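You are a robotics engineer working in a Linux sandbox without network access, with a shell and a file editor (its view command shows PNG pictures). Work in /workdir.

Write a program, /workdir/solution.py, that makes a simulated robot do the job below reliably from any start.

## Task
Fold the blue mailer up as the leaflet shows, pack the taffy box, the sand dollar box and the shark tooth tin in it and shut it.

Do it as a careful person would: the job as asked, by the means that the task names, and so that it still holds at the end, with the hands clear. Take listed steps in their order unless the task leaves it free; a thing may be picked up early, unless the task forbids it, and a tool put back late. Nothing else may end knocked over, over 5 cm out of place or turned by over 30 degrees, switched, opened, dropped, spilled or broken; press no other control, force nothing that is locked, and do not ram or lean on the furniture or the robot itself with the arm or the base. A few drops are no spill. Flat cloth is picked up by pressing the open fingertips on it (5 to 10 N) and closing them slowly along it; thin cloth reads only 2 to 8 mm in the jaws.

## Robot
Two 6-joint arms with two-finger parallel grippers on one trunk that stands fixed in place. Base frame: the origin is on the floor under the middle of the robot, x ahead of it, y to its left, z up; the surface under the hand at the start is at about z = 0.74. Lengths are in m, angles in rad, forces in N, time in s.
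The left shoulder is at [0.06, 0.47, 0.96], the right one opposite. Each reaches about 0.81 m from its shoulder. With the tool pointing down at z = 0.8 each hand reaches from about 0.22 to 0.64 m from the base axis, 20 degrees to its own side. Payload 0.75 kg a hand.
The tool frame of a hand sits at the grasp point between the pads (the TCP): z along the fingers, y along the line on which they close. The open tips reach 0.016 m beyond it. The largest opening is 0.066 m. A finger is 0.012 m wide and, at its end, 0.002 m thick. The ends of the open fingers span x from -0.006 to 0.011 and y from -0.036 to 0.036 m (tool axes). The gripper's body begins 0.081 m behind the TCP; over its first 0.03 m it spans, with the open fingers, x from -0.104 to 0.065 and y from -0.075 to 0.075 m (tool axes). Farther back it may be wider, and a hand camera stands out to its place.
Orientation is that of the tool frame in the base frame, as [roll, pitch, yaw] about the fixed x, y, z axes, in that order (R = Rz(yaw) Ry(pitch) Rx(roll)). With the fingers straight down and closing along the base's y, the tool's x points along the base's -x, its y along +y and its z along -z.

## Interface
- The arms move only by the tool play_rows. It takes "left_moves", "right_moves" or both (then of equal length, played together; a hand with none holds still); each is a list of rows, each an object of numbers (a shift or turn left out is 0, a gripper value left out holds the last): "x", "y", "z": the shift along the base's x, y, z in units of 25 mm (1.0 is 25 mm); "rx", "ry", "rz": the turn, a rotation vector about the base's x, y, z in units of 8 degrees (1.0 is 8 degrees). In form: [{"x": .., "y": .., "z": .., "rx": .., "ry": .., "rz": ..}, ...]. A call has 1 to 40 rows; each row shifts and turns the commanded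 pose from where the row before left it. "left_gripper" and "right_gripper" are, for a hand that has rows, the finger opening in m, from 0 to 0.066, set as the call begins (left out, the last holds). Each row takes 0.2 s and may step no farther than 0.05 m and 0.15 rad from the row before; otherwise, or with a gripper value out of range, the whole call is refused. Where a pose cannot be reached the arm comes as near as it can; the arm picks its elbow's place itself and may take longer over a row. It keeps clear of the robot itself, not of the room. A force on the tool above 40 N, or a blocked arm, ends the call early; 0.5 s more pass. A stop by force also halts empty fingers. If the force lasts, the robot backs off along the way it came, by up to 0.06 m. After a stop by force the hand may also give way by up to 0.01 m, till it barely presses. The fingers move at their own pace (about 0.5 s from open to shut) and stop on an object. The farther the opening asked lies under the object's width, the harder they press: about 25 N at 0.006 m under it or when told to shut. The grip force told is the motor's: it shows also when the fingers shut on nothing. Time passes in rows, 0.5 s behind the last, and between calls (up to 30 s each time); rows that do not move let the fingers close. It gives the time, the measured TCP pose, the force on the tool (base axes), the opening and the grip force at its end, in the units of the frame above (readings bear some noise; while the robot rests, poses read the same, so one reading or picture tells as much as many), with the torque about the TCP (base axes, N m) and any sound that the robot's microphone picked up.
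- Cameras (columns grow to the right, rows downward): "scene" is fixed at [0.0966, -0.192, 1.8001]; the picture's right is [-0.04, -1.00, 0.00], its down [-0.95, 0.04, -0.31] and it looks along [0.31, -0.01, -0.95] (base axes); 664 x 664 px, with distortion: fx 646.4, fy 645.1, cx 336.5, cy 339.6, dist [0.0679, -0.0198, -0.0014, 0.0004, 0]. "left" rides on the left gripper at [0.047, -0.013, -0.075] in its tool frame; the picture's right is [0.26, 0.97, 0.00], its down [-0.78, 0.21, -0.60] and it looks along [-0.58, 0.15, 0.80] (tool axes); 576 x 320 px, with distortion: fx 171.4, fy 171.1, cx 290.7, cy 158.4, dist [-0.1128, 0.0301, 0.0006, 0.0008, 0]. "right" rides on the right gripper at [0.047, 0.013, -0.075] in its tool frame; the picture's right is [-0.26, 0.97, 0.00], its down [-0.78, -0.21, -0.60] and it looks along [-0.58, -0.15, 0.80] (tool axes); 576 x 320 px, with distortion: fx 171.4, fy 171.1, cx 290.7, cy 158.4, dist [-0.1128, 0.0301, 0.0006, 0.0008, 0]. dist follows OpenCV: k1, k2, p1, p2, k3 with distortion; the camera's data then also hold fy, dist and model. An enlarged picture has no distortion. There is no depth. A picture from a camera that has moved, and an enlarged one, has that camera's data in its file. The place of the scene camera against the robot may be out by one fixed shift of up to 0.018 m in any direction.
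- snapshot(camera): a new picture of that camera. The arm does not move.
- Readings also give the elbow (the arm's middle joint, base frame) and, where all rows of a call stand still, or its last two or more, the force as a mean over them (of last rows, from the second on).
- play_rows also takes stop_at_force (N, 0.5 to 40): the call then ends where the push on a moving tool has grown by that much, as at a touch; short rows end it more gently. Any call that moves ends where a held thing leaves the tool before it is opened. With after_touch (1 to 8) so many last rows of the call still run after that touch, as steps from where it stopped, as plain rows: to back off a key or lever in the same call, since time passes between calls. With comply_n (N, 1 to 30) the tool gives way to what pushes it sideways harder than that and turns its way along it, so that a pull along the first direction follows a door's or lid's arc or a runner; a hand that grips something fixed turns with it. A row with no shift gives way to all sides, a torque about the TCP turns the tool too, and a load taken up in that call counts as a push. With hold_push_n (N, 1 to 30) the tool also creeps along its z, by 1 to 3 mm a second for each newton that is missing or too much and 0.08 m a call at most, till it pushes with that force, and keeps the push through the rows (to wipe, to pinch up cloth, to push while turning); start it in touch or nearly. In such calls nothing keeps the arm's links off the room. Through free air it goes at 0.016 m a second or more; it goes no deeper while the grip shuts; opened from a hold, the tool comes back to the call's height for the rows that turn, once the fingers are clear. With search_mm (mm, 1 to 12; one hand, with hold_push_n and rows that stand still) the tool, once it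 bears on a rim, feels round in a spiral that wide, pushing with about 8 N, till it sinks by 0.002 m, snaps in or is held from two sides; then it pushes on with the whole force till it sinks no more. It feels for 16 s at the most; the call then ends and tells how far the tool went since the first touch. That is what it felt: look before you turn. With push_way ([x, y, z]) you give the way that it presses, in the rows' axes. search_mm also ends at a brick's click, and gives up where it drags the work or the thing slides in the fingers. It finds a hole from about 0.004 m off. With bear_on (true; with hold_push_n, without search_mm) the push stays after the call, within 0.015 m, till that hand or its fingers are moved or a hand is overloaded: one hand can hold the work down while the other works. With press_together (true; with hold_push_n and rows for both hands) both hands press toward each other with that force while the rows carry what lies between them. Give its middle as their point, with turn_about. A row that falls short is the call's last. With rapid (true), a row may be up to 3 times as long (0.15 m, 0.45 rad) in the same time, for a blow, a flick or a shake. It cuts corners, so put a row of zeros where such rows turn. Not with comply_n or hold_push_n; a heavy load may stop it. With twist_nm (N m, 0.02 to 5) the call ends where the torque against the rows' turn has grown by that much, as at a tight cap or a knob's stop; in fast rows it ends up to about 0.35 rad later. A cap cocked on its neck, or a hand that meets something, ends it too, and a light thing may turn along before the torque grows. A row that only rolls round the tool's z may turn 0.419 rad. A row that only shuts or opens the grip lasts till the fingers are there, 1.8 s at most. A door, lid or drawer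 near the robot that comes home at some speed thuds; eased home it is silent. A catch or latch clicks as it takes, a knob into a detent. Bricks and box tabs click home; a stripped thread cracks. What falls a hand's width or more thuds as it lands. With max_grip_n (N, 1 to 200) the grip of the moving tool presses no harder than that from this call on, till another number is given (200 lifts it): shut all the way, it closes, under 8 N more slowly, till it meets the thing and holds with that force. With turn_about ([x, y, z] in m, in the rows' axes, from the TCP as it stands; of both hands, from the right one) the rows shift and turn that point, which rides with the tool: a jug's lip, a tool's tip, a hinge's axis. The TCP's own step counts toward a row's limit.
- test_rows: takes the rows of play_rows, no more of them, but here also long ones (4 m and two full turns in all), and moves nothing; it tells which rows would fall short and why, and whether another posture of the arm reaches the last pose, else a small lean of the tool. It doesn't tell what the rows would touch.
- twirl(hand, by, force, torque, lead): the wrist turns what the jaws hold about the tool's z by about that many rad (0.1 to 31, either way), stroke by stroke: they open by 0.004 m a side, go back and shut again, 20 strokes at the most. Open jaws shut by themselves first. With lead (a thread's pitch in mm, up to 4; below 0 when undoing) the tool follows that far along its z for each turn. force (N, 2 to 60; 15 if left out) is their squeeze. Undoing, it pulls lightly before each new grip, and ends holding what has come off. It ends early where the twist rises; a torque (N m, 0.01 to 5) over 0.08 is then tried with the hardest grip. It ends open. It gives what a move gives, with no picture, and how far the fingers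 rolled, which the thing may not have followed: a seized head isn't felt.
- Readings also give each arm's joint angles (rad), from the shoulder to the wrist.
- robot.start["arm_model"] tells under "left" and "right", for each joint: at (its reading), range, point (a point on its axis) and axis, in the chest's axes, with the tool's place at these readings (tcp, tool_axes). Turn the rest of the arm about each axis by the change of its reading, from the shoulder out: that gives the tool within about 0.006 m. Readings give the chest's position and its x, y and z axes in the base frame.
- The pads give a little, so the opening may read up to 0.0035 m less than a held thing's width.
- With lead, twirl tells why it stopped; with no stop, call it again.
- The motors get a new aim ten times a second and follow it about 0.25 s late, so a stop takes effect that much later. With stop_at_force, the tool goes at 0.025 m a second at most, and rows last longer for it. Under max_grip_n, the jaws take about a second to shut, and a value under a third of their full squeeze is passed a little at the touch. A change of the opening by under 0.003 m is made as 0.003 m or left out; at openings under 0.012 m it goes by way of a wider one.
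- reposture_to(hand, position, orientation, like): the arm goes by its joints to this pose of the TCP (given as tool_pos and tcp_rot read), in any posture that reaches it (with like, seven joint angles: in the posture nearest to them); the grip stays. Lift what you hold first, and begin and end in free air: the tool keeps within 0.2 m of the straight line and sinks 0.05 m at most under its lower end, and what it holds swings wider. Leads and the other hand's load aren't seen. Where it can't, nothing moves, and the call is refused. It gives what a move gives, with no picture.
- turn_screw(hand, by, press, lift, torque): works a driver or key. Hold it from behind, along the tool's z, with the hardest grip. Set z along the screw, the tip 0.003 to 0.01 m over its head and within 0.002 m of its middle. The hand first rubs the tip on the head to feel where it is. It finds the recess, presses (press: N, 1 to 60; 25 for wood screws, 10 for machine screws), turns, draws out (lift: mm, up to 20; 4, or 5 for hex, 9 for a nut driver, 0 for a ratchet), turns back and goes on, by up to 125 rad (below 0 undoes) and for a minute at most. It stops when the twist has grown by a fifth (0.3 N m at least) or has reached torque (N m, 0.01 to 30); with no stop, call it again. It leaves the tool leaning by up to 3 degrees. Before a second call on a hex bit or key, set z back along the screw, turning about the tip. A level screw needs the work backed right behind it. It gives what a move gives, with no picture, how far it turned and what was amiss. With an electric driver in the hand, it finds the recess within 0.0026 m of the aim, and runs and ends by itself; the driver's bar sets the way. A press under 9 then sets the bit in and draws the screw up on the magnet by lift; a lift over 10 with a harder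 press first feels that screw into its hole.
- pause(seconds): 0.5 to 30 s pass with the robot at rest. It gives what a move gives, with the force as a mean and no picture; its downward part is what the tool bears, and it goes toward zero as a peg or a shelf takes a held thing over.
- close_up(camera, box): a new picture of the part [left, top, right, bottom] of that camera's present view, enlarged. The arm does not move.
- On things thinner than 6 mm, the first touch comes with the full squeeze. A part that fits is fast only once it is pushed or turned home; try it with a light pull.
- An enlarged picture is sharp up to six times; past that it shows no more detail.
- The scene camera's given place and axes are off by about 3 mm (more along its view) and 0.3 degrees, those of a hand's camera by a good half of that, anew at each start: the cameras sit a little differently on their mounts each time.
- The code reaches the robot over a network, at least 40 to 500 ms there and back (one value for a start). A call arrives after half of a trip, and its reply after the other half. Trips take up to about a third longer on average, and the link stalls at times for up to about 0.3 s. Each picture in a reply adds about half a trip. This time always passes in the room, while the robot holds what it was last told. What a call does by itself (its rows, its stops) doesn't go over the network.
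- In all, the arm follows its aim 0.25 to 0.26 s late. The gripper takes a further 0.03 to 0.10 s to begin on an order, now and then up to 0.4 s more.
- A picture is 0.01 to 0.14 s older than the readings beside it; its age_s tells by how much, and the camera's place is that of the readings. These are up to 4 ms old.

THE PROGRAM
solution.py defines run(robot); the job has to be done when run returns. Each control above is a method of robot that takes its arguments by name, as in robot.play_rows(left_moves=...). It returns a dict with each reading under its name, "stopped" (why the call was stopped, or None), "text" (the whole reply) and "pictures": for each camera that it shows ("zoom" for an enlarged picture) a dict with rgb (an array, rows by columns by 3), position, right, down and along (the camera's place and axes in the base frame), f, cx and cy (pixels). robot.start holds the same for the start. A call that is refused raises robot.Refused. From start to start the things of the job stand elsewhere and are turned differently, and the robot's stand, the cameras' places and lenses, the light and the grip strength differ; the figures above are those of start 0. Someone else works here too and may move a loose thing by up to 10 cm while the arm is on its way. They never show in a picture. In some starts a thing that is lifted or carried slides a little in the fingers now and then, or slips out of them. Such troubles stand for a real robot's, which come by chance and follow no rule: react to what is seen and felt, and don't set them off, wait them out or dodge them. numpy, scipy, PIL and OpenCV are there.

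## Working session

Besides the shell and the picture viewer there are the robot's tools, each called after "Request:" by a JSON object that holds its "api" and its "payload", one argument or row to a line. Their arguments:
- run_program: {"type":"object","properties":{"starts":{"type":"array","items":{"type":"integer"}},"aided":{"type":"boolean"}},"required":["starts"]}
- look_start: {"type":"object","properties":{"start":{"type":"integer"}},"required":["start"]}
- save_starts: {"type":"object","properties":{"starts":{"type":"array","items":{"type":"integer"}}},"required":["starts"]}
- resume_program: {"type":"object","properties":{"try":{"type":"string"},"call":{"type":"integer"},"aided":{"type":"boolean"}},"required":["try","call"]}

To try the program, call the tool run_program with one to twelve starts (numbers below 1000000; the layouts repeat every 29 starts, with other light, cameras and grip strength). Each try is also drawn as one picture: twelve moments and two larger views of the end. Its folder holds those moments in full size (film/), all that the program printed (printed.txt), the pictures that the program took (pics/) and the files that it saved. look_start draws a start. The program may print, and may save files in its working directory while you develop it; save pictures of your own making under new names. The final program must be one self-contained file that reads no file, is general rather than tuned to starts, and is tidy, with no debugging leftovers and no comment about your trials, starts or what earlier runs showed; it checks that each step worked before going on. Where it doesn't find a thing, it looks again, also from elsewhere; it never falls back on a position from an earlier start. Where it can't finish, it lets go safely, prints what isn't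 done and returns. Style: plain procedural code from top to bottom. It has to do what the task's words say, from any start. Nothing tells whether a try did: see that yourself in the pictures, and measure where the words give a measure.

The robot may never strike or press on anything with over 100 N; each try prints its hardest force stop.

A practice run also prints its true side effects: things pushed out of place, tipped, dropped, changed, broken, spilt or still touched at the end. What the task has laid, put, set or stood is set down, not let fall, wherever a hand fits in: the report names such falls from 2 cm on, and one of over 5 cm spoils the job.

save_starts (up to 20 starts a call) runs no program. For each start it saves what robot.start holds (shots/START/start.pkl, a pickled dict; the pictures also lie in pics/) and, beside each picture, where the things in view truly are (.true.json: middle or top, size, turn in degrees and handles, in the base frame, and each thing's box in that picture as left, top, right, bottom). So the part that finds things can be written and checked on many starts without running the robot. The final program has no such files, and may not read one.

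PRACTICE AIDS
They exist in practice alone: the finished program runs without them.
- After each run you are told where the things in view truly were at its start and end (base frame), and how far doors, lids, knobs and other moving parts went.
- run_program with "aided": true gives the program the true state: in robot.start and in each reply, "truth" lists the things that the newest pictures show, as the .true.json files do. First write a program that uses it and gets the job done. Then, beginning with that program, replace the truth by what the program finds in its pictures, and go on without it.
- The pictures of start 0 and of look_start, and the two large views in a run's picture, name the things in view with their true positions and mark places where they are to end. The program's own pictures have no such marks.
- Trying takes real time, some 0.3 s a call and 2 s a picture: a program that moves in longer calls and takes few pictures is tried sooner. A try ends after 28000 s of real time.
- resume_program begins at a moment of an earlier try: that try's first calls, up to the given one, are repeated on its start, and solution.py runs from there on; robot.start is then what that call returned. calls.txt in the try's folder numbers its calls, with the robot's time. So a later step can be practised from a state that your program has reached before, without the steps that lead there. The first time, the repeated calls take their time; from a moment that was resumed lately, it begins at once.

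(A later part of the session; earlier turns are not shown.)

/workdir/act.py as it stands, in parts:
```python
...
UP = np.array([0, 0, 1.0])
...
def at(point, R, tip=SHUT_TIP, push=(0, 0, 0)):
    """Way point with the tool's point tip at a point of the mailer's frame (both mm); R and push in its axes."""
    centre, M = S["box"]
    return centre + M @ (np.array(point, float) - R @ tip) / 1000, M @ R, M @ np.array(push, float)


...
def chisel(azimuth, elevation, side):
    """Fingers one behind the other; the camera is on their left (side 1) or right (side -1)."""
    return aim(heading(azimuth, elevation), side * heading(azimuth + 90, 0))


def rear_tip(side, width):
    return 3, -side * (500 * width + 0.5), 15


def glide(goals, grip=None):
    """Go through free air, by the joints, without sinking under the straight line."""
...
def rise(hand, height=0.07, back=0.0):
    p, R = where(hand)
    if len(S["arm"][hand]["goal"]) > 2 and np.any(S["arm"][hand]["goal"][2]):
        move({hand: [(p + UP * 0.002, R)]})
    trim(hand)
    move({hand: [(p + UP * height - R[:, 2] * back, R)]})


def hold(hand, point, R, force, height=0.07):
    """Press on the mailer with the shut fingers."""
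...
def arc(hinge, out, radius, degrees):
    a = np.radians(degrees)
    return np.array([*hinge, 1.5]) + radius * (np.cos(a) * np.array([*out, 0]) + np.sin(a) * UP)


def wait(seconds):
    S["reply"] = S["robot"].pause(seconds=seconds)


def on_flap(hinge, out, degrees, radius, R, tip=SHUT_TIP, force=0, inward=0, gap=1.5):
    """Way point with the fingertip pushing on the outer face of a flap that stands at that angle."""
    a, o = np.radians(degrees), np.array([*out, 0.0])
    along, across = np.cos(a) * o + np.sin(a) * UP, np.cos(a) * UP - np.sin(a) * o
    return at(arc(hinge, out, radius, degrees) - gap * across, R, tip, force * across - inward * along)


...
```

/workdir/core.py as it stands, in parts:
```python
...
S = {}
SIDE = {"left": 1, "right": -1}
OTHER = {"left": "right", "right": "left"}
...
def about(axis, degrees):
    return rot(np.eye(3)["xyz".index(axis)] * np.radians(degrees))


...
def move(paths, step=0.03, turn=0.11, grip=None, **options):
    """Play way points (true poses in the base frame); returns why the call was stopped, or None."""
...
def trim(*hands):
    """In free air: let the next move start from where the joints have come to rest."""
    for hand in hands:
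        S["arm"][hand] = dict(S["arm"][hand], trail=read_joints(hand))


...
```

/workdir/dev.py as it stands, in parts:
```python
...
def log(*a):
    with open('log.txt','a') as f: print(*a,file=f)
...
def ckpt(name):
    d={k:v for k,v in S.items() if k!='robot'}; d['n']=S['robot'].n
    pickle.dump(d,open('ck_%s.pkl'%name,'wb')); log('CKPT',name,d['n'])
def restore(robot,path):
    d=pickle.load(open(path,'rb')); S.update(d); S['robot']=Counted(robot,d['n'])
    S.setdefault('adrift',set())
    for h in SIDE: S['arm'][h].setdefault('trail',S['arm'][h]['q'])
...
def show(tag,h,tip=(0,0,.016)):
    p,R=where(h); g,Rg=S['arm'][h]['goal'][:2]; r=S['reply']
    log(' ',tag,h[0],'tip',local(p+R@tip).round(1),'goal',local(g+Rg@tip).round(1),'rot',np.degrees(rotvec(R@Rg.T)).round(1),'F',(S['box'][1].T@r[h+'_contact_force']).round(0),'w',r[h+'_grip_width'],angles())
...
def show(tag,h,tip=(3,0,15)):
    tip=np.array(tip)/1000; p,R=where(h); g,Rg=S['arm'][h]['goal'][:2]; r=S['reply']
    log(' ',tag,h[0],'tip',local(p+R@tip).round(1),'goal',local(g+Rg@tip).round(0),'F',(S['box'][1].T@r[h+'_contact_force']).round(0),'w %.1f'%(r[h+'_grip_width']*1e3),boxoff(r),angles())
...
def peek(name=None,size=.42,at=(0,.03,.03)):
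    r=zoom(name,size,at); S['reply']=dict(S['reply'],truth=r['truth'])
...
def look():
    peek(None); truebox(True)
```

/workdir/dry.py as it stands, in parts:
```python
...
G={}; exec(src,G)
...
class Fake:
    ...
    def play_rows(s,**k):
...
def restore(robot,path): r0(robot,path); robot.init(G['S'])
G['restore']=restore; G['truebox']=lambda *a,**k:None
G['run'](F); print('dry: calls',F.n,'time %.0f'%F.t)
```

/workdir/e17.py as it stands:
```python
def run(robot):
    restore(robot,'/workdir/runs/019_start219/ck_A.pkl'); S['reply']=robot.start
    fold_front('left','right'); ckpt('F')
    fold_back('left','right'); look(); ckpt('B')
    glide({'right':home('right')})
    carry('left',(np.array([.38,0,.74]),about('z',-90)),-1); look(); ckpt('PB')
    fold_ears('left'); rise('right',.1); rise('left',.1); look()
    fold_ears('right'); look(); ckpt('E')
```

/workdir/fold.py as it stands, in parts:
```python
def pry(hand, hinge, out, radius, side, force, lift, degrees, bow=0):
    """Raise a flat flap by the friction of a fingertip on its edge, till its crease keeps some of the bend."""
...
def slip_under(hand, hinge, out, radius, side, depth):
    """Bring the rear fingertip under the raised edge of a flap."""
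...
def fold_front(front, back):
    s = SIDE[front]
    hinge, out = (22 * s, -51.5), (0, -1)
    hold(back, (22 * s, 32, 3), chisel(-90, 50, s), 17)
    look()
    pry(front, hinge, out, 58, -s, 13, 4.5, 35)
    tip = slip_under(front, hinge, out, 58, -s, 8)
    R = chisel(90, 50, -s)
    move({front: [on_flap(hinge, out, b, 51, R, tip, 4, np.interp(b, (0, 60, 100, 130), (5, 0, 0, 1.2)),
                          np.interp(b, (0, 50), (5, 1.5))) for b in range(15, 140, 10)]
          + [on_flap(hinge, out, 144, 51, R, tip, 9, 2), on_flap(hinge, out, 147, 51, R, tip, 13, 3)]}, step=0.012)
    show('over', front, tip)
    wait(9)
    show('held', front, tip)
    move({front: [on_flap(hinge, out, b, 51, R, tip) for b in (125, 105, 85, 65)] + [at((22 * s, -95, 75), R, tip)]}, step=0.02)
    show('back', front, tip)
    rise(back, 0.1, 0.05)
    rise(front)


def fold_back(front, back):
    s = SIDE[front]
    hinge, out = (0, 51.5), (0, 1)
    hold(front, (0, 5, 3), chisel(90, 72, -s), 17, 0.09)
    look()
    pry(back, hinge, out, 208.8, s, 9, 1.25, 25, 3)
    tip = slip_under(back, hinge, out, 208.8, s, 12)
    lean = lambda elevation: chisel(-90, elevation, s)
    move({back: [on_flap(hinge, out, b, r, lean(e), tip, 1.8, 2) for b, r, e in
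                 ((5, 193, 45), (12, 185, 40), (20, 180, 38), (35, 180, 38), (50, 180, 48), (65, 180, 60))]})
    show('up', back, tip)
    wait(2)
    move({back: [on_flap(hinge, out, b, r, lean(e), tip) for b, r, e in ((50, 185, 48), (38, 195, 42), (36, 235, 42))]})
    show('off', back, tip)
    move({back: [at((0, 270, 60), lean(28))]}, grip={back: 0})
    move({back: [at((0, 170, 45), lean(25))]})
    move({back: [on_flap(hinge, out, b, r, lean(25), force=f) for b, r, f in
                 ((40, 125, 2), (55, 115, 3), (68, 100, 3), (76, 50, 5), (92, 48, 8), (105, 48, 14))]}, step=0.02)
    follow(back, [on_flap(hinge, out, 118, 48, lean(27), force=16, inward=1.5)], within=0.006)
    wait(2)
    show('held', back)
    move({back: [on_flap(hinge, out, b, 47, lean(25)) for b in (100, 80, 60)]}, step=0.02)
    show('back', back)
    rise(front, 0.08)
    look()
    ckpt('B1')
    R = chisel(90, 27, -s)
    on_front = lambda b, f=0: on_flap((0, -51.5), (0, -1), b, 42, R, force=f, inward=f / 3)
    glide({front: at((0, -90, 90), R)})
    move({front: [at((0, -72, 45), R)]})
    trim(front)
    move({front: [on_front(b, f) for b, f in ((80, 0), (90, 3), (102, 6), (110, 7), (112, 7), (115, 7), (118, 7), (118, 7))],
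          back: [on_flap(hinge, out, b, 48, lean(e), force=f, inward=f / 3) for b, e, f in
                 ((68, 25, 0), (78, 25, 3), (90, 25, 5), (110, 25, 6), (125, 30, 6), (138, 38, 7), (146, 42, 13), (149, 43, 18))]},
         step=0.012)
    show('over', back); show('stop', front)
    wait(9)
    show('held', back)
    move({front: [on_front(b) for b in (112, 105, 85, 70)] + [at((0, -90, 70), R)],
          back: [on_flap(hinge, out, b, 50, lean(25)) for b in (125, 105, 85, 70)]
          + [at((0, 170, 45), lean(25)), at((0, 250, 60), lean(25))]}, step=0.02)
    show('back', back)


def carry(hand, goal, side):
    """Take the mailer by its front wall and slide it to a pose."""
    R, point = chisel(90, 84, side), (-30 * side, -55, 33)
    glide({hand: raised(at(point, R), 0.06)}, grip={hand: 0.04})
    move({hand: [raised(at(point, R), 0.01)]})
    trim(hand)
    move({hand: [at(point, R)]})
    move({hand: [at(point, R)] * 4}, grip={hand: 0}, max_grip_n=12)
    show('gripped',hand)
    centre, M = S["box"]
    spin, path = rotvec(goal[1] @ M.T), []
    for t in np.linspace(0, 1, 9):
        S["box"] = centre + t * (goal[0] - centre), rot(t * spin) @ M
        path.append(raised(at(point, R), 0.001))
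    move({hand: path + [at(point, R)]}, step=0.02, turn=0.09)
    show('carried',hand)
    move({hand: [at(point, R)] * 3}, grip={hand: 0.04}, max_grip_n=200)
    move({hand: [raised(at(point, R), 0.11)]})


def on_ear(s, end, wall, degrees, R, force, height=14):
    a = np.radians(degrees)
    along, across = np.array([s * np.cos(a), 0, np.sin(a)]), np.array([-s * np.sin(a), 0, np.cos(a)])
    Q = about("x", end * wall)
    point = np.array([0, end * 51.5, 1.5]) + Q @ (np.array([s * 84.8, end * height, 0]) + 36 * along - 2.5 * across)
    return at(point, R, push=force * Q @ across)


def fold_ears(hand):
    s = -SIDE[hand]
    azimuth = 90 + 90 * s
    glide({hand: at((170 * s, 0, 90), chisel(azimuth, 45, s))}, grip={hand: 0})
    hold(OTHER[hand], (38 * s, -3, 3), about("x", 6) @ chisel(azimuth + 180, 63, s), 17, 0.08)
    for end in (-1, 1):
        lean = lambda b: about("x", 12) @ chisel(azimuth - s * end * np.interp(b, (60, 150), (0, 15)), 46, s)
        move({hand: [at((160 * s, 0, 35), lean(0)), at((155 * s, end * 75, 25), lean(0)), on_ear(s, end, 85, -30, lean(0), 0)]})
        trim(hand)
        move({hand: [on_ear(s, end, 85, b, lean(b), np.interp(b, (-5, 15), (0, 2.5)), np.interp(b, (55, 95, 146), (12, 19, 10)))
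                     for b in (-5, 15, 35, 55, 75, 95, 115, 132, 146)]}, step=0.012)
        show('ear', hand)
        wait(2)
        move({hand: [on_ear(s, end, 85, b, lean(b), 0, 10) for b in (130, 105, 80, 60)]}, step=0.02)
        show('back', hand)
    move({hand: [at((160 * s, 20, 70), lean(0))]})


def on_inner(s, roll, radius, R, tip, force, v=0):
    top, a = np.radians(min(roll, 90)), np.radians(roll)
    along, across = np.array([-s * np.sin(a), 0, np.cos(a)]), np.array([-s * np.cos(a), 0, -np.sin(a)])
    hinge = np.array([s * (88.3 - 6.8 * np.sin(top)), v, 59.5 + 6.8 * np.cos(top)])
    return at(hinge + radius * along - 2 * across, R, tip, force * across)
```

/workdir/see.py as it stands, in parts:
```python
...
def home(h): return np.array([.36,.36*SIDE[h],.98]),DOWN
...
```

```bash
cd /workdir && ./V 4 400 | cut -c1-170
```

```text
None box d(1 3 1) yaw -1 tilt 0 
  pried l tip [ 21.5 -99.9  31. ] goal [  22. -100.   34.] F [  1. -13.  -6.] w 65.9 box(-0 1 1 y-0 t0) F=31
  let go l tip [  23.4 -124.2   25. ] goal [  22. -123.   25.] F [-7. 11. -6.] w 65.6 box(-0 1 1 y-0 t0) F=12
  under l tip [ 23.6 -99.6   3.8] goal [  22. -101.    4.] F [ 5. -6.  3.] w 35.5 box(-0 1 1 y-0 t0) F=12
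  over l tip [ 21.5 -12.7  29.4] goal [ 22. -10.  31.] F [  5. -15.  20.] w 34.9 box(-0 2 1 y-0 t0) F=145 lFE=-19 rFE=-19
  held l tip [ 21.5 -10.5  25.9] goal [ 22. -10.  31.] F [ 3. -6. 11.] w 34.9 box(-0 2 1 y-0 t0) F=150 lFE=-40 rFE=-40
  back l tip [ 22.9 -94.8  74.1] goal [ 22. -95.  75.] F [-7.  8. -6.] w 35.5 box(-0 2 1 y-0 t0) F=89 lFE=-19 rFE=-19
CKPT F 141
None box d(-0 2 1) yaw -0 tilt 0 F=89 lFE=-19 rFE=-19
  pried r tip [ -0.3 237.8  87. ] goal [  0. 239.  87.] F [ 0.  7. -6.] w 65.9 box(-0 -1 1 y-0 t0) B=9.9 F=88 Lid=18 Tuck=6.8 lFE=-19 rFE=-19
  let go r tip [  0.1 274.9  25.6] goal [  0. 274.  25.] F [-2. -1.  4.] w 65.9 box(-0 -1 1 y-0 t0) F=88 Lid=3.2 lFE=-19 rFE=-19
  under r tip [  0.2 247.9   3.8] goal [ -0. 248.   4.] F [6. 2. 2.] w 36.2 box(-0 -1 1 y-0 t0) F=88 Lid=4.9 lFE=-19 rFE=-19
  up r tip [  2.  128.7 163.3] goal [ -0. 129. 164.] F [11.  8.  0.] w 36.2 box(-0 -1 1 y-0 t0) B=52 F=88 Lid=18 Tuck=2.9 lFE=-19 rFE=-19
  off r tip [ -0.2 244.1 137.5] goal [ -0. 243. 138.] F [-11.  -3.  -5.] w 36.0 box(-0 -1 1 y-0 t0) B=22 F=88 Lid=6.0 Tuck=1.4 lFE=-19 rFE=-19
     fol [  0. -13.  -9.] r tip [-1.5 37.5 37. ] goal [ 0. 30. 45.] F [ 8. 20.  9.] w 0.0 box(-0 -1 1 y-0 t0) B=110 F=88 Lid=-36 lFE=-19 rFE=-19
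     fol [ -0. -15.  -7.] r tip [-3.8 36.5 39.6] goal [ 0. 30. 45.] F [ 0. 14. -1.] w 0.0 box(-0 -1 1 y-0 t0) B=110 F=88 Lid=-36 lFE=-19 rFE=-19
     fol [  1. -17.  -5.] r tip [-2.1 30.8 45.8] goal [ 0. 30. 45.] F [-0. 14. -2.] w 0.0 box(-0 -1 1 y-0 t0) B=114 F=88 Lid=-43 Tuck=1.3 lFE=-19
  held r tip [-2.  30.7 45.8] goal [ 0. 30. 45.] F [-1. 12. -4.] w 0.0 box(-0 -1 1 y-0 t0) B=114 F=88 Lid=-43 Tuck=1.3 lFE=-19
  back r tip [-0.8 77.8 39.5] goal [ 0. 76. 41.] F [-9. -5. -9.] w 0.0 box(-0 -1 1 y-0 t0) B=74 F=88 Lid=-18 Tuck=1.2 lFE=-19
None box d(1 -3 2) yaw -0 tilt 0 B=73 F=88 Lid=-18 Tuck=1 lFE=-19 rFE=-19
CKPT B1 167
  over r tip [14.7 20.2  0.8] goal [ 0. 11. 28.] F [ 9.  9. 12.] w 0.0 box(4 -33 2 y0 t0) B=93 F=139 Lid=-14 lFE=-19 rFE=-19
  stop l tip [  5.5 -30.8  36.1] goal [  0. -33.  39.] F [ 5. -6.  7.] w 0.0 box(4 -33 2 y0 t0) B=93 F=139 Lid=-14 lFE=-19 rFE=-19
  held r tip [14.5 19.9  0.7] goal [ 0. 11. 28.] F [ 8. 10. 12.] w 0.0 box(4 -33 1 y0 t0) B=93 F=140 Lid=-14 lFE=-19 rFE=-19
  back r tip [ -0.4 250.7  58.8] goal [  0. 250.  60.] F [-9. -1. -9.] w 0.0 box(-2 -54 1 y0 t0) B=58 F=89 Lid=-17 Tuck=1.2 lFE=-19 rFE=-19
None box d(-2 -54 1) yaw 0 tilt 0 B=58 F=89 Lid=-17 Tuck=1 lFE=-19 rFE=-19
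CKPT B 173
  gripped l tip [ 32.  -56.1  31. ] goal [ 30. -55.  33.] F [ 0. -0.  3.] w 2.2 box(59 -3 2 y-1 t0) B=55 F=84 Lid=-18 lFE=-19 rFE=-19
  carried l tip [ 28.8 -55.7  32.4] goal [ 30. -55.  33.] F [-16.  -7.   2.] w 2.2 box(54 -0 3 y0 t1) B=55 F=83 Lid=-18 lFE=-19 rFE=-19
None box d(54 -0 1) yaw 0 tilt 0 B=55 F=83 Lid=-18 lFE=-19 rFE=-19
CKPT PB 182
  ear l tip [-54.4 -38.3  12.8] goal [-56. -30.  13.] F [-8. -6.  5.] w 0.0 box(2 1 1 y1 t0) B=55 F=75 Lid=-18 lFE=14 rFE=-19
  back l tip [-105.9  -22.1   12.5] goal [-105.  -23.   14.] F [ 7.  7. -8.] w 0.0 box(2 1 1 y1 t0) B=55 F=75 Lid=-18 lFE=18 rFE=-19
  ear l tip [-55.1  28.3  15.3] goal [-56.  30.  13.] F [-8. -5.  7.] w 0.0 box(3 -0 1 y1 t0) B=44 F=75 Lid=-18 lBE=127 lFE=18 rFE=-19
  back l tip [-106.4   22.7   12.6] goal [-105.   23.   14.] F [ 5.  5. -9.] w 0.0 box(3 -0 1 y1 t0) B=44 F=75 Lid=-18 lBE=71 lFE=18 rFE=-19
None box d(3 -0 1) yaw 1 tilt 0 B=44 F=75 Lid=-18 lBE=71 lFE=18 rFE=-19
  ear r tip [ 54.1 -35.   14.2] goal [ 56. -30.  13.] F [ 6. -7.  5.] w 0.0 box(1 1 1 y0 t0) B=45 F=79 Lid=-18 lBE=71 lFE=18 rFE=-20
  back r tip [106.1 -22.5  13.3] goal [105. -23.  14.] F [-4.  6. -9.] w 0.0 box(1 1 1 y0 t0) B=45 F=79 Lid=-18 lBE=71 lFE=18 rFE=-20
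  ear r tip [55.  31.5 15.7] goal [56. 30. 13.] F [ 5. -7.  6.] w 0.0 box(-0 0 1 y0 t0) B=41 F=79 Lid=-18 lBE=71 lFE=18 rBE=130 rFE=-20
  back r tip [106.3  24.6  15.1] goal [105.  23.  14.] F [ 2. -5.  1.] w 0.0 box(-0 0 1 y0 t0) B=44 F=79 lBE=71 lFE=18 rBE=73 rFE=-20
None box d(-0 0 1) yaw 0 tilt 0 B=44 F=79 lBE=71 lFE=18 rBE=73 rFE=-20
CKPT E 213[ WARN:0@0.008] global loadsave.cpp:275 findDecoder imread_('/workdir/runs/040_start219/z*.png'): can't open/read file: check file path/integrity
Traceback (most recent call last):
  File "/workdir/mont.py", line 5, in <module>
    i=cv2.imread(f); k=s/i.shape[1]; i=cv2.resize(i,(s,int(i.shape[0]*k)),interpolation=cv2.INTER_AREA if k<1 else cv2.INTER_CUBIC)
                         ^^^^^^^
AttributeError: 'NoneType' object has no attribute 'shape'
```

```bash
cd /workdir
sed -i 's/python3 mont.py/ls $D\/z*.png >\/dev\/null 2>\&1 \&\& python3 mont.py/' V
python3 - <<'E'
s=open('fold.py').read()
a=s.index("    ckpt('B1')"); b=s.index('def carry(')
s=s[:a]+'''

def crease_back(front, back):
    s = SIDE[front]
    hinge, out = (0, 51.5), (0, 1)
    lean = lambda elevation: chisel(-90, elevation, s)
    R = chisel(90, 42, -s)
    glide({front: at((0, -95, 70), R)})
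    move({front: [at((0, -65, 12), R)], back: [on_flap(hinge, out, 55, 40, lean(27))]})
    trim(front)
    for part in (((70, 36, 27, 1, 0), (85, 34, 27, 4, 2), (100, 34, 27, 7, 4)), ((112, 36, 28, 9, 5), (124, 42, 32, 8, 4)),
                 ((136, 48, 38, 7, 3), (143, 50, 42, 9, 2), (147, 50, 43, 13, 2))):
        move({front: [at((0, -54, 8), R, push=(0, fence, 0)) for *_, fence in part],
              back: [on_flap(hinge, out, b, r, lean(e), force=f, inward=f / 4) for b, r, e, f, _ in part]}, step=0.01)
        show('over', back); show('fence', front)
    wait(8)
    show('held', back)
    for part in (((130, 46, 3, 2), (115, 40, 2, 2)), ((100, 36, 0, 0), (85, 35, 0, 0), (65, 40, 0, 0))):
        move({front: [at((0, -54, 8), R, push=(0, fence, 0)) for *_, fence in part],
              back: [on_flap(hinge, out, b, r, lean(28), force=f) for b, r, f, _ in part]}, step=0.015)
        show('back', back)
    move({front: [at((0, -80, 30), R), at((0, -100, 80), R)], back: [at((0, 170, 45), lean(25)), at((0, 250, 60), lean(25))]})


'''+s[b:]
s=s.replace("at((155 * s, end * 75, 25), lean(0)), on_ear(s, end, 85, -30, lean(0), 0)]","at((160 * s, end * 90, 22), lean(0)), on_ear(s, end, 85, -48, lean(0), 0)]").replace("for b in (-5, 15, 35, 55, 75, 95, 115, 132, 146)","for b in (-25, -5, 15, 35, 55, 75, 95, 115, 132, 146)")
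s=s.replace("on_flap(hinge, out, 144, 51, R, tip, 9, 2), on_flap(hinge, out, 147, 51, R, tip, 13, 3)","on_flap(hinge, out, 143, 51, R, tip, 8, 2), on_flap(hinge, out, 146, 51, R, tip, 11, 3)")
open('fold.py','w').write(s)
open('e17.py','w').write('''def run(robot):
    restore(robot,'/workdir/runs/040_start219/ck_B1.pkl'); S['reply']=robot.start
    crease_back('left','right'); look(); ckpt('B')
    if S['tang']['B']<80: return
    glide({'right':home('right')})
    carry('left',(np.array([.38,0,.74]),about('z',-90)),-1); look(); ckpt('PB')
    fold_ears('left'); rise('right',.1); rise('left',.1); look()
    fold_ears('right'); look(); ckpt('E')
''')
E
./mk core.py dev.py see.py geo.py act.py items.py fold.py e17.py; python3 dry.py
```

```text
dry: calls 8 time 22
```

Request:
{"api": "resume_program", "payload": {
  "try": "040_start219",
  "call": 167,
  "aided": true
}}

```text
start 219: the program ran to its end; ended at 294 s after 10 calls; force stops 0; side effects: none; picture: runs/041_start219/film.png
truly, at the start (base frame, m): blue mailer middle [0.371, -0.011, 0.741], turned -85.0 degrees; taffy box middle [0.487, 0.23, 0.748], turned 107.0 degrees; blue mailer inside top [0.375, -0.011, 0.743], turned -85.0 degrees; sand dollar box middle [0.391, -0.309, 0.748], turned -140.0 degrees; shark tooth tin middle [0.523, -0.211, 0.748], turned 101.0 degrees; blue mailer left wall top middle [0.359, 0.138, 0.741], turned to -0.0 degrees (shut 90.0, open 0.0); blue mailer left outer wall middle [0.362, 0.106, 0.741], turned to -0.0 degrees (shut 90.0, open 0.0); blue mailer left back ear middle [0.441, 0.103, 0.741], turned to 0.0 degrees (shut 90.0, open 0.0); blue mailer left inner wall middle [0.356, 0.17, 0.741], turned to -0.0 degrees (shut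 90.0, open 0.0); blue mailer left front ear middle [0.284, 0.089, 0.741], turned to -0.0 degrees (shut 90.0, open 0.0); blue mailer left lid wing middle [0.522, 0.1, 0.741], turned to 0.0 degrees (shut 90.0, open 0.0); blue mailer back wall middle [0.452, -0.004, 0.741], turned to -0.0 degrees (shut 90.0, open 0.0); blue mailer front wall middle [0.292, -0.018, 0.741], turned to 0.0 degrees (shut 90.0, open 0.0); blue mailer lid middle [0.53, 0.002, 0.741], turned to -0.0 degrees (shut 90.0, open 0.0); blue mailer right front ear middle [0.302, -0.125, 0.741], turned to -0.0 degrees (shut 90.0, open 0.0); blue mailer right wall top middle [0.384, -0.16, 0.741], turned to -0.0 degrees (shut 90.0, open 0.0)
truly, at the end (base frame, m): blue mailer middle [0.392, 0.031, 0.742], turned -171.0 degrees; blue mailer inside top [0.393, 0.027, 0.743], turned -171.0 degrees; sand dollar box middle [0.343, -0.431, 0.748], turned -180.0 degrees; shark tooth tin middle [0.462, -0.433, 0.748], turned 75.0 degrees; blue mailer front wall middle [0.384, 0.083, 0.77], turned to 88.3 degrees (shut 90.0, open 0.0); blue mailer tuck flap middle [0.419, -0.143, 0.873], turned to 1.2 degrees (shut 90.0, open 0.0); blue mailer left front ear middle [0.489, 0.105, 0.769], turned to -15.6 degrees (shut 90.0, open 0.0); blue mailer right front ear middle [0.278, 0.073, 0.769], turned to -16.5 degrees (shut 90.0, open 0.0); blue mailer lid middle [0.41, -0.087, 0.823], turned to -18.3 degrees (shut 90.0, open 0.0); blue mailer right lid wing middle [0.313, -0.102, 0.824], turned to -0.0 degrees (shut 90.0, open 0.0); blue mailer left lid wing middle [0.507, -0.072, 0.824], turned to 0.0 degrees (shut 90.0, open 0.0); blue mailer left outer wall middle [0.508, 0.049, 0.741], turned to -0.0 degrees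 (shut 90.0, open 0.0); blue mailer right outer wall middle [0.276, 0.014, 0.741], turned to -0.0 degrees (shut 90.0, open 0.0); blue mailer back wall middle [0.402, -0.035, 0.766], turned to 58.7 degrees (shut 90.0, open 0.0); blue mailer left wall top middle [0.54, 0.054, 0.742], turned to 0.3 degrees (shut 90.0, open 0.0); blue mailer right wall top middle [0.244, 0.009, 0.742], turned to 0.2 degrees (shut 90.0, open 0.0)
truly, parts that move: blue mailer left wall top turns from 90 (shut) to 0 (open) degrees: -0 at the start, -0 to 0.3 on the way, 0.3 at the end; blue mailer left outer wall turns from 90 (shut) to 0 (open) degrees: -0 at the start, -0.1 to -0 on the way, -0 at the end; blue mailer left back ear turns from 90 (shut) to 0 (open) degrees: 0 at the start, 0 to 0.1 on the way, 0.1 at the end; blue mailer left inner wall turns from 90 (shut) to 0 (open) degrees: -0 at the start, -0 to -0 on the way, -0 at the end; blue mailer left front ear turns from 90 (shut) to 0 (open) degrees: -0 at the start, -40.1 to -0 on the way, -15.6 at the end; blue mailer left lid wing turns from 90 (shut) to 0 (open) degrees: 0 at the start, 0 to 0 on the way, 0 at the end; blue mailer back wall turns from 90 (shut) to 0 (open) degrees: -0 at the start, -0 to 113.9 on the way, 58.7 at the end; blue mailer front wall turns from 90 (shut) to 0 (open) degrees: 0 at the start, 0 to 149.8 on the way, 88.3 at the end
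```

```bash
cd /workdir && ./V 4 400 | cut -c1-170
```

```text
  over r tip [ 7.  40.1 33.3] goal [-0. 47. 35.] F [9. 7. 7.] w 0.0 box(5 0 23 y0 t23) B=62 F=89 Lid=-18 lFE=-18 rFE=-18
  fence l tip [  1.2 -51.3   8.6] goal [  0. -54.   8.] F [ 4. -5.  4.] w 0.0 box(5 0 23 y0 t23) B=62 F=89 Lid=-18 lFE=-18 rFE=-18
  over r tip [ 9.9 26.3 25.5] goal [ 0. 29. 37.] F [-0.  2. -8.] w 0.0 box(5 0 30 y0 t30) B=60 F=95 Lid=-18 lFE=-18 rFE=-18
  fence l tip [  2.  -49.1  10.2] goal [  0. -54.   8.] F [ 2. -4.  5.] w 0.0 box(5 0 30 y0 t30) B=60 F=95 Lid=-18 lFE=-18 rFE=-18
  over r tip [13.7 13.5  7.1] goal [-0. 10. 30.] F [9. 6. 5.] w 0.0 box(4 -6 34 y0 t37) B=66 F=102 Lid=-18 lFE=-17 rFE=-17
  fence l tip [  0.5 -51.3   9.2] goal [  0. -54.   8.] F [-2.  0.  3.] w 0.0 box(4 -6 34 y0 t37) B=66 F=102 Lid=-18 lFE=-17 rFE=-17
  held r tip [13.1 12.8  6.7] goal [-0. 10. 30.] F [5. 3. 4.] w 0.0 box(4 -7 34 y0 t37) B=66 F=101 Lid=-18 lFE=-16 rFE=-16
  back r tip [ 2.2 34.3 33.5] goal [-0. 36. 38.] F [-10.  -7.  -9.] w 0.0 box(-0 -1 26 y2 t27) B=62 F=91 Lid=-18 lFE=-16 rFE=-16
  back r tip [ 0.1 70.3 33.7] goal [-0. 70. 37.] F [ -9.  -5. -10.] w 0.0 box(-0 5 14 y2 t14) B=60 F=88 Lid=-18 lFE=-16 rFE=-16
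None box d(-0 6 2) yaw 2 tilt 0 B=59 F=88 Lid=-18 Tuck=1 lFE=-16 rFE=-16
CKPT B 177
```

```bash
cd /workdir
python3 - <<'E'
s=open('fold.py').read()
a=s.index("def fold_back("); b=s.index('def carry(')
s=s[:a]+'''def fold_back(front, back):
    s = SIDE[front]
    hinge, out = (0, 51.5), (0, 1)
    hold(front, (0, -15, 3), chisel(90, 82, -s), 17, 0.09)
    move({front: [at((0, -15, 3), chisel(90, e, -s), push=-17 * UP) for e in (74, 66, 58, 50)]})
    show('leant', front)
    look()
    pry(back, hinge, out, 208.8, s, 9, 1.25, 27, 3)
    tip = slip_under(back, hinge, out, 208.8, s, 12)
    lean = lambda elevation: chisel(-90, elevation, s)
    move({back: [on_flap(hinge, out, b, r, lean(e), tip, 1.8, 2) for b, r, e in
                 ((5, 193, 45), (12, 185, 40), (20, 180, 38), (35, 180, 38), (50, 180, 48), (65, 180, 60), (78, 180, 64))]})
    show('up', back, tip)
    wait(1)
    move({back: [on_flap(hinge, out, b, r, lean(e), tip) for b, r, e in ((60, 185, 55), (46, 195, 46), (44, 235, 44))]})
    show('off', back, tip)
    move({back: [at((0, 270, 70), lean(28))]}, grip={back: 0})
    move({back: [at((0, 170, 50), lean(25))]})
    move({back: [on_flap(hinge, out, b, r, lean(25), force=f) for b, r, f in
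                 ((42, 125, 2), (55, 115, 3), (68, 100, 3), (76, 54, 5), (92, 52, 7))]}, step=0.02)
    show('up', back); ckpt('B1')
    for b,e,f in ((105,27,10),(118,30,14),(130,35,15),(140,40,17),(147,42,22)):
        move({back: [on_flap(hinge, out, b, 52, lean(e), force=f, inward=f/8)]}, step=0.012); show('over', back)
    show('holder',front)
    wait(8)
    show('held', back)
    move({back: [on_flap(hinge, out, b, 50, lean(27), force=f) for b, f in ((130, 6), (110, 2), (90, 0), (70, 0))]
          + [at((0, 170, 45), lean(25)), at((0, 250, 60), lean(25))]}, step=0.02)
    show('back', back)
    move({front: [at((0, -15, 3), chisel(90, e, -s), push=-8 * UP) for e in (60, 70, 82)]})
    show('upright', front)
    rise(front, 0.09)
    look()


'''+s[b:]
open('fold.py','w').write(s)
open('e17.py','w').write('''def run(robot):
    restore(robot,'/workdir/runs/040_start219/ck_F.pkl'); S['reply']=robot.start
    fold_back('left','right'); ckpt('B')
    hold('right',(0,0,3),chisel(-90,85,1),12,.16) if 0 else None
    R=chisel(90,84,-1); pt=(30,-58,45)
    glide({'left':at((30,-65,100),R)},grip={'left':.066}); move({'left':[at((30,-65,35),R)]}); move({'left':[at((30,-62,35),R)]*4},grip={'left':0},max_grip_n=12); show('grip','left')
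    move({'left':[at((30,-50,35),chisel(90,95,-1))]*3}); show('grip','left'); move({'left':[at((30,-50,35),chisel(90,95,-1))]*3},grip={'left':.05}); show('open','left')
''')
E
./mk core.py dev.py see.py geo.py act.py items.py fold.py e17.py; python3 dry.py
```

```text
dry: calls 30 time 65
```

Request:
{"api": "resume_program", "payload": {
  "try": "040_start219",
  "call": 141,
  "aided": true
}}

```text
start 219: the program ran to its end; ended at 293 s after 35 calls; force stops 0; side effects: none; picture: runs/042_start219/film.png
truly, at the start (base frame, m): blue mailer middle [0.371, -0.011, 0.741], turned -85.0 degrees; taffy box middle [0.487, 0.23, 0.748], turned 107.0 degrees; blue mailer inside top [0.375, -0.011, 0.743], turned -85.0 degrees; sand dollar box middle [0.391, -0.309, 0.748], turned -140.0 degrees; shark tooth tin middle [0.523, -0.211, 0.748], turned 101.0 degrees; blue mailer left wall top middle [0.359, 0.138, 0.741], turned to -0.0 degrees (shut 90.0, open 0.0); blue mailer left outer wall middle [0.362, 0.106, 0.741], turned to -0.0 degrees (shut 90.0, open 0.0); blue mailer left back ear middle [0.441, 0.103, 0.741], turned to 0.0 degrees (shut 90.0, open 0.0); blue mailer left inner wall middle [0.356, 0.17, 0.741], turned to -0.0 degrees (shut 90.0, open 0.0); blue mailer left front ear middle [0.284, 0.089, 0.741], turned to -0.0 degrees (shut 90.0, open 0.0); blue mailer left lid wing middle [0.522, 0.1, 0.741], turned to 0.0 degrees (shut 90.0, open 0.0); blue mailer back wall middle [0.452, -0.004, 0.741], turned to -0.0 degrees (shut 90.0, open 0.0); blue mailer front wall middle [0.292, -0.018, 0.741], turned to 0.0 degrees (shut 90.0, open 0.0); blue mailer lid middle [0.53, 0.002, 0.741], turned to -0.0 degrees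 (shut 90.0, open 0.0); blue mailer right front ear middle [0.302, -0.125, 0.741], turned to -0.0 degrees (shut 90.0, open 0.0); blue mailer right wall top middle [0.384, -0.16, 0.741], turned to -0.0 degrees (shut 90.0, open 0.0)
truly, at the end (base frame, m): blue mailer middle [0.39, 0.036, 0.741], turned -173.0 degrees; blue mailer inside top [0.391, 0.032, 0.743], turned -173.0 degrees; sand dollar box middle [0.343, -0.431, 0.748], turned -180.0 degrees; shark tooth tin middle [0.462, -0.433, 0.748], turned 75.0 degrees; blue mailer front wall middle [0.383, 0.093, 0.77], turned to 77.5 degrees (shut 90.0, open 0.0); blue mailer right front ear middle [0.276, 0.084, 0.767], turned to -14.1 degrees (shut 90.0, open 0.0); blue mailer back wall middle [0.397, -0.016, 0.771], turned to 88.9 degrees (shut 90.0, open 0.0); blue mailer right outer wall middle [0.274, 0.02, 0.742], turned to 0.0 degrees (shut 90.0, open 0.0); blue mailer left front ear middle [0.488, 0.112, 0.767], turned to -14.1 degrees (shut 90.0, open 0.0); blue mailer right wall top middle [0.242, 0.016, 0.742], turned to 0.2 degrees (shut 90.0, open 0.0); blue mailer right back ear middle [0.297, -0.043, 0.769], turned to -37.0 degrees (shut 90.0, open 0.0); blue mailer lid middle [0.401, -0.044, 0.841], turned to -31.8 degrees (shut 90.0, open 0.0); blue mailer right lid wing middle [0.304, -0.056, 0.842], turned to 0.0 degrees (shut 90.0, open 0.0); blue mailer left outer wall middle [0.507, 0.051, 0.742], turned to 0.0 degrees (shut 90.0, open 0.0); blue mailer right inner wall middle [0.211, 0.012, 0.742], turned to -0.0 degrees (shut 90.0, open 0.0); blue mailer tuck flap middle [0.406, -0.084, 0.905], turned to 1.2 degrees (shut 90.0, open 0.0)
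truly, parts that move: blue mailer left wall top turns from 90 (shut) to 0 (open) degrees: -0 at the start, -0 to 0.3 on the way, 0.3 at the end; blue mailer left outer wall turns from 90 (shut) to 0 (open) degrees: -0 at the start, -0 to -0 on the way, 0 at the end; blue mailer left back ear turns from 90 (shut) to 0 (open) degrees: 0 at the start, -68.5 to 0.1 on the way, -37 at the end; blue mailer left inner wall turns from 90 (shut) to 0 (open) degrees: -0 at the start, -0 to -0 on the way, -0 at the end; blue mailer left front ear turns from 90 (shut) to 0 (open) degrees: -0 at the start, -40.1 to -0 on the way, -14.1 at the end; blue mailer left lid wing turns from 90 (shut) to 0 (open) degrees: 0 at the start, 0 to 0 on the way, 0 at the end; blue mailer back wall turns from 90 (shut) to 0 (open) degrees: -0 at the start, -0 to 158 on the way, 88.9 at the end; blue mailer front wall turns from 90 (shut) to 0 (open) degrees: 0 at the start, 0 to 149.8 on the way, 77.5 at the end
```

```bash
cd /workdir && ./V 4 400 | cut -c1-170 | sed 's/[lr]FE=-1[0-9]//g'
```

```text
  leant l tip [  1.8 -18.    3.6] goal [ -0. -15.   3.] F [ 4. -5. 27.] w 0.0 box(1 -3 1 y-0 t0) F=52 lFE=-7.2 rFE=-7.2
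None box d(1 -3 1) yaw -0 tilt 0 F=51 lFE=-7 rFE=-7
  pried r tip [  0.2 234.6  92.9] goal [  0. 236.  94.] F [ 1.  8. -4.] w 65.9 box(0 -0 1 y-0 t0) B=9.1 F=51 Lid=22 Tuck=6.9 lFE=-7.1 rFE=-7.1
  let go r tip [ -0.3 273.8  24.6] goal [  0. 274.  25.] F [-2. -1.  4.] w 65.9 box(0 -0 1 y-0 t0) F=51 Lid=5.2 lFE=-7.1 rFE=-7.1
  under r tip [ -1.8 246.9   5. ] goal [ -0. 248.   4.] F [8. 2. 5.] w 36.0 box(0 -0 1 y-0 t0) F=51 Lid=6.0 lFE=-7.1 rFE=-7.1
  up r tip [  1.7  91.8 174.5] goal [ -0.  90. 177.] F [11.  9. -3.] w 36.2 box(0 -0 1 y-0 t0) B=62 F=51 Lid=22 Tuck=2.3 lFE=-7.1 rFE=-7.0
  off r tip [ -0.5 223.2 163.6] goal [ -0. 222. 164.] F [-12.  -3.  -3.] w 36.0 box(0 -0 1 y-0 t0) B=27 F=51 Lid=8.5 Tuck=1.4 lFE=-7.1 rFE=-7.0
  up r tip [-1.8 48.8 58.7] goal [-0. 51. 54.] F [6. 8. 6.] w 0.0 box(0 -0 1 y-0 t0) B=94 F=51 Lid=9.5 Tuck=1.4 lFE=-7.0 rFE=-7.0
CKPT B1 160
  over r tip [ 7.8 32.6 51.7] goal [ 0. 39. 52.] F [7. 8. 6.] w 0.0 box(0 -0 1 y-0 t0) B=112 F=51 Lid=9.4 lFE=-7.0 rFE=-7.0
  over r tip [ 9.8 21.4 45.9] goal [ 0. 28. 48.] F [ 8. 11. 10.] w 0.0 box(0 -0 1 y-0 t0) B=125 F=51 Lid=-9.8 lFE=-7.0 rFE=-7.0
  over r tip [ 9.6 13.3 39.7] goal [-0. 19. 42.] F [ 6. 10. 13.] w 0.0 box(0 -0 1 y-0 t0) B=136 F=51 Lid=-28 lBE=-1.3 lFE=-7.0 rBE=-1.3 rFE=-7.0
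  over r tip [ 9.9  8.4 34.1] goal [-0. 13. 36.] F [11. 15. 21.] w 0.0 box(0 -0 1 y-0 t0) B=143 F=51 Lid=-40 lBE=-16 lFE=-7.0 rBE=-16 rFE=-7.0
  over r tip [ 9.7  5.3 29.8] goal [-0.  9. 31.] F [12. 16. 27.] w 0.0 box(0 -0 1 y-0 t0) B=149 F=51 Lid=-48 lBE=-30 lFE=-7.0 rBE=-30 rFE=-7.0
  holder l tip [  0.2 -15.    3.3] goal [ -1. -12.   3.] F [ 3. -7. 25.] w 0.0 box(0 -0 1 y-0 t0) B=149 F=51 Lid=-48 lBE=-30 lFE=-7.0 rBE=-30 rFE=-7.0
  held r tip [10.2  2.4 22.3] goal [-0.  9. 31.] F [-2.  2. 14.] w 0.0 box(0 -0 1 y-0 t0) B=158 F=51 Lid=-61 Tuck=1.2 lBE=-68 lFE=-7.0 rBE=-68
  back r tip [ -1.  251.5  58. ] goal [ -0. 250.  60.] F [-8. -2. -9.] w 0.0 box(0 -0 1 y-0 t0) B=90 F=51 Lid=-32 lBE=-37 lFE=-7.0 rBE=-37 rFE=-7.0
  upright l tip [  0.5 -15.9   3.2] goal [  0. -15.   3.] F [  7. -11.  15.] w 0.0 box(0 -0 1 y-0 t0) B=90 F=71 Lid=-32 lBE=-37  rBE=-37 
None box d(0 -0 1) yaw -0 tilt 0 B=90 F=71 Lid=-32 Tuck=1 lBE=-37  rBE=-37 
CKPT B 171
  grip l tip [ 31.2 -63.   34.6] goal [ 30. -62.  35.] F [ 4. -7.  2.] w 48.2 box(0 0 1 y0 t0) B=90 F=71 Lid=-32  rBE=-37 
  grip l tip [ 31.1 -51.2  34.6] goal [ 30. -50.  35.] F [  5. -10.   2.] w 25.4 box(0 2 2 y0 t0) B=89 F=76 Lid=-32  rBE=-37 
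  open l tip [ 31.  -50.9  34.6] goal [ 30. -50.  35.] F [  4. -11.   1.] w 50.2 box(0 2 1 y0 t0) B=89 F=78 Lid=-32  rBE=-37 
```

```bash
cd /workdir
python3 - <<'E'
s=open('fold.py').read()
a=s.index("    for b,e,f in ((105,27,10)"); b=s.index("    wait(8)")
s=s[:a]+'''    move({back: [on_flap(hinge, out, b, 52, lean(e), force=f, inward=f / 8) for b, e, f in
                 ((105, 27, 7), (118, 30, 10), (130, 35, 12), (140, 40, 15), (146, 42, 16))]}, step=0.012)
    show('over', back)
'''+s[b:]
s=s.replace("; ckpt('B1')","")
s=s.replace('''    move({hand: [at(point, R)] * 4}, grip={hand: 0}, max_grip_n=12)
''','''    jaws(hand, 0, 12)
''').replace('''    move({hand: [at(point, R)] * 3}, grip={hand: 0.04}, max_grip_n=200)
''','''    jaws(hand, 0.04)
''').replace("R, point = chisel(90, 84, side), (-30 * side, -55, 33)","wall = S['tang']['F']\n    R, point = chisel(90, min(wall, 84), side), arc((-30 * side, -51.5), (0, -1), 32, wall)")
s=s.replace("at((160 * s, end * 90, 22), lean(0)), on_ear(s, end, 85, -48, lean(0), 0)]","at((160 * s, end * 95, 22), lean(0)), on_ear(s, end, 85, -58, lean(0), 0)]").replace("for b in (-25, -5,","for b in (-30, -5,").replace("on_ear(s, end, 85,","on_ear(s, end, 80,")
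s+='''

def right_walls(hand):
    """Push the front and the back wall upright again, while the other hand holds the mailer."""
    s = -SIDE[hand]
    R = chisel(90 + 65 * s, 50, s)
    move({hand: [at((130 * s, -70, 60), R), at((62 * s, -85, 44), R), at((62 * s, -62, 42), R)]})
    move({hand: [at((62 * s, -51, 42), R, push=(0, 2, 0))]}, step=0.008)
    show('front', hand)
    Q = about("x", 8) @ chisel(90 + 100 * s, 35, s)
    move({hand: [at((62 * s, -70, 44), R), at((130 * s, -70, 60), R), at((160 * s, 30, 100), Q), at((155 * s, 135, 110), Q),
                 at((104 * s, 135, 110), Q)]})
    move({hand: [at((104 * s, 64, 110), Q)]}, step=0.015)
    show('back', hand)
    move({hand: [at((104 * s, 105, 110), Q), at((165 * s, 105, 110), Q), at((180 * s, 20, 90), Q)]})
    show('done', hand)


def fold_side(hand):
    s, other = -SIDE[hand], OTHER[hand]
    lean = lambda elevation: chisel(90 + 90 * s, elevation, s)
    hold(other, (-12 * s, -5, 3), about("x", 6) @ chisel(270 + 90 * s, 66, s), 17, 0.02)
    look()
    hinge, out = (88.3 * s, -22), (s, 0)
    pry(hand, (146.3 * s, -22), out, 62.5, s, 9, 2.9, 44, 0.5)
    tip = slip_under(hand, hinge, out, 120.5, s, 12)
    move({hand: [on_flap(hinge, out, b, r, lean(e), tip, 2) for b, r, e in
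                 ((8, 106, 45), (20, 102, 42), (35, 100, 40), (50, 100, 40), (65, 100, 45), (80, 100, 50), (98, 100, 55))]}, step=0.02)
    show('up', hand, tip)
    move({hand: [on_flap(hinge, out, b, r, lean(e), tip) for b, r, e in ((80, 106, 50), (60, 108, 45), (45, 112, 42), (38, 140, 42))]})
    tip = rear_tip(-s, 0.048)
    move({hand: [at((205 * s, 0, 70), lean(50), tip), at((170 * s, 0, 62), lean(50), tip)]}, grip={hand: 0.048})
    trim(hand)
    move({hand: [on_flap((88.3 * s, 0), out, b, r, lean(50), tip, 2) for b, r in ((45, 90), (60, 84), (75, 80), (85, 80))]})
    show('o85', hand, tip); ckpt('O'+hand[0])
    for roll, r, e in ((30, 15, 50), (55, 15, 55), (80, 15, 60), (102, 16, 66)):
        move({hand: [on_inner(s, roll, r, lean(e), tip, 7)]}, step=0.015); show('roll%d'%roll, hand, tip)
    rise(other, 0.05, 0.1)
    for roll, r, e, f in ((108, 26, 78, 5), (114, 38, 90, 4), (122, 43, 90, 3), (130, 48, 90, 3)):
        move({hand: [on_inner(s, roll, r, lean(e), tip, f)]}, step=0.015); show('roll%d'%roll, hand, tip)
    ckpt('R'+hand[0])
    move({hand: [at((u * s, 0, w), lean(90), push=-2 * UP) for u, w in ((70, 27), (76, 25), (82, 22), (85, 20), (85, 18), (85, 18))]},
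         grip={hand: 0}, max_grip_n=24)
    show('pinch', hand); log([k for k in S['reply'] if 'sound' in k], S['reply'].get('sound'))
    jaws(hand, 0, 200); show('hard', hand); log(S['reply'][hand+'_finger_force'], [k for k in S['reply'] if 'sound' in k])
    peek('pinch',.3,(s*.05,0,.05))
    jaws(hand, 0.055)
    move({hand: [at((85 * s, 0, 100), lean(90))]})
    show('off', hand)
'''
open('fold.py','w').write(s)
open('act.py','a').write('''

def jaws(hand, width, force=200):
    S["reply"] = S["robot"].play_rows(**{hand + "_moves": [{}], hand + "_gripper": width}, max_grip_n=force)
    return S["reply"][hand + "_grip_width"]
''')
s=open('dry.py').read()
open('e17.py','w').write('''def run(robot):
    restore(robot,'/workdir/runs/040_start219/ck_F.pkl'); S['reply']=robot.start
    fold_back('left','right'); S['tang'].setdefault('F',75); ckpt('B')
    glide({'right':home('right')})
    carry('left',(np.array([.38,0,.74]),about('z',-90)),-1); look(); ckpt('PB')
    S['dryA']=dict(F=85,B=88,Lid=-25)
    fold_ears('left'); rise('right',.1); rise('left',.1); look()
    fold_ears('right'); look(); ckpt('E')
    right_walls('right'); rise('left',.01); ckpt('W')
    fold_side('right'); peek('side',.3,(.05,0,.05)); ckpt('S1')
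''')
E
./mk core.py dev.py see.py geo.py act.py items.py fold.py e17.py; python3 dry.py
```

```text
33 ['fold_ears:777', 'hold:533'] {'r box': (1, 'rail/F')}
35 ['run:851', 'fold_ears:782'] {'l box': (-1, 'dummy/lW')}
36 ['run:851', 'fold_ears:786'] {'l box': (-1, 'dummy/lW')}
37 ['run:851', 'fold_ears:780'] {'l box': (-1, 'rail/lW')}
38 ['run:851', 'fold_ears:782'] {'l box': (3, 'dummy/lW')}
41 ['run:851', 'rise:522'] {'r box': (-2, 'rail/F')}
47 ['fold_ears:777', 'hold:533'] {'l box': (1, 'rail/F')}
49 ['run:852', 'fold_ears:782'] {'r box': (-1, 'dummy/rW')}
50 ['run:852', 'fold_ears:786'] {'r box': (-1, 'dummy/rW')}
51 ['run:852', 'fold_ears:780'] {'r box': (-1, 'rail/rW')}
52 ['run:852', 'fold_ears:782'] {'r box': (3, 'dummy/rW')}
55 ['run:853', 'right_walls:802'] {'r q5~0': 8}
56 ['run:853', 'right_walls:803'] {'r q5~0': 7}
57 ['run:853', 'right_walls:806'] {'r q5~0': 10}
60 ['run:853', 'rise:522'] {'l box': (-2, 'rail/F')}
61 ['run:853', 'rise:524'] {'l box': (3, 'rail/F')}
64 ['fold_side:817', 'hold:533'] {'l box': (0, 'rail/F')}
80 ['fold_side:833', 'rise:522'] {'l box': (-3, 'rail/F')}
83 ['run:854', 'fold_side:835'] {'r box': (-6, 'dummy/Tuck')}
84 ['run:854', 'fold_side:835'] {'r box': (-9, 'dummy/Tuck')}
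85 ['run:854', 'fold_side:835'] {'r box': (-13, 'dummy/Lid')}
86 ['run:854', 'fold_side:837'] {'r box': (-13, 'dummy/Lid')}
87 ['fold_side:840', 'jaws:580'] {'r box': (-13, 'dummy/Lid')}
88 ['fold_side:842', 'jaws:580'] {'r box': (-13, 'dummy/Lid')}
89 ['run:854', 'fold_side:843'] {'r box': (-1, 'dummy/Tuck')}
dry: calls 89 time 214
```

```bash
cd /workdir && python3 - <<'E'
s=open('dry.py').read()
s=s.replace("G['restore']=restore;","G['give']=lambda *a:np.zeros(6); G['restore']=restore;")
open('dry.py','w').write(s)
s=open('fold.py').read()
s=s.replace('lean = lambda b: about("x", 12) @','lean = lambda b: about("x", 15 - 4 * end) @')
s=s.replace("R = chisel(90 + 65 * s, 50, s)","R = about(\"x\", 22) @ chisel(90 + 90 * s, 66, s)")
s=s.replace("lean = lambda elevation: chisel(90 + 90 * s, elevation, s)","lean = lambda elevation: about(\"x\", np.interp(elevation, (45, 66), (0, 16))) @ chisel(90 + 90 * s, elevation, s)")
open('fold.py','w').write(s)
E
./mk core.py dev.py see.py geo.py act.py items.py fold.py e17.py; python3 dry.py
```

```text
37 ['run:851', 'fold_ears:780'] {'l box': (-1, 'rail/lW')}
38 ['run:851', 'fold_ears:782'] {'gap': (4, 'rail/rail'), 'l box': (2, 'dummy/lW')}
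51 ['run:852', 'fold_ears:780'] {'r box': (-1, 'rail/rW')}
52 ['run:852', 'fold_ears:782'] {'gap': (4, 'rail/rail'), 'r box': (2, 'dummy/rW')}
55 ['run:853', 'right_walls:802'] {'r q5~0': -10, 'r xmin': 179}
56 ['run:853', 'right_walls:803'] {'r q5~0': -9, 'gap': (0, 'rail/f+')}
57 ['run:853', 'right_walls:806'] {'r q5~0': 4}
dry: calls 89 time 214
```

```bash
cd /workdir && python3 - <<'E'
s=open('fold.py').read()
a=s.index('    R = about("x", 22)'); b=s.index("    show('front', hand)")
s=s[:a]+'''    R = about("x", 15) @ chisel(90 + 90 * s, 44, s)
    move({hand: [at((145 * s, -60, 40), R), at((110 * s, -88, 32), R), at((72 * s, -85, 30), R)]})
    move({hand: [at((72 * s, -66, 30), R), at((72 * s, -58, 30), R, push=(0, 2, 0))]}, step=0.008)
'''+s[b:]
s=s.replace("[at((62 * s, -70, 44), R), at((130 * s, -70, 60), R), at((160 * s, 30, 100), Q)","[at((74 * s, -75, 30), R), at((140 * s, -75, 45), R), at((160 * s, 30, 100), Q)")
s=s.replace('about("x", 15 - 4 * end)','about("x", 14 - 3 * end)').replace("(38 * s, -3, 3), about(\"x\", 6) @ chisel(azimuth + 180, 63, s)","(35 * s, -3, 3), about(\"x\", 6) @ chisel(azimuth + 180, 62, s)")
open('fold.py','w').write(s)
E
./mk core.py dev.py see.py geo.py act.py items.py fold.py e17.py; python3 dry.py
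```

```text
35 ['run:851', 'fold_ears:782'] {'l box': (3, 'dummy/lW')}
36 ['run:851', 'fold_ears:786'] {'l box': (3, 'dummy/lW')}
37 ['run:851', 'fold_ears:780'] {'l box': (-1, 'rail/lW')}
38 ['run:851', 'fold_ears:782'] {'l box': (2, 'dummy/lW')}
49 ['run:852', 'fold_ears:782'] {'r box': (3, 'dummy/rW')}
50 ['run:852', 'fold_ears:786'] {'r box': (3, 'dummy/rW')}
51 ['run:852', 'fold_ears:780'] {'r box': (-1, 'rail/rW')}
52 ['run:852', 'fold_ears:782'] {'r box': (2, 'dummy/rW')}
dry: calls 89 time 214
```

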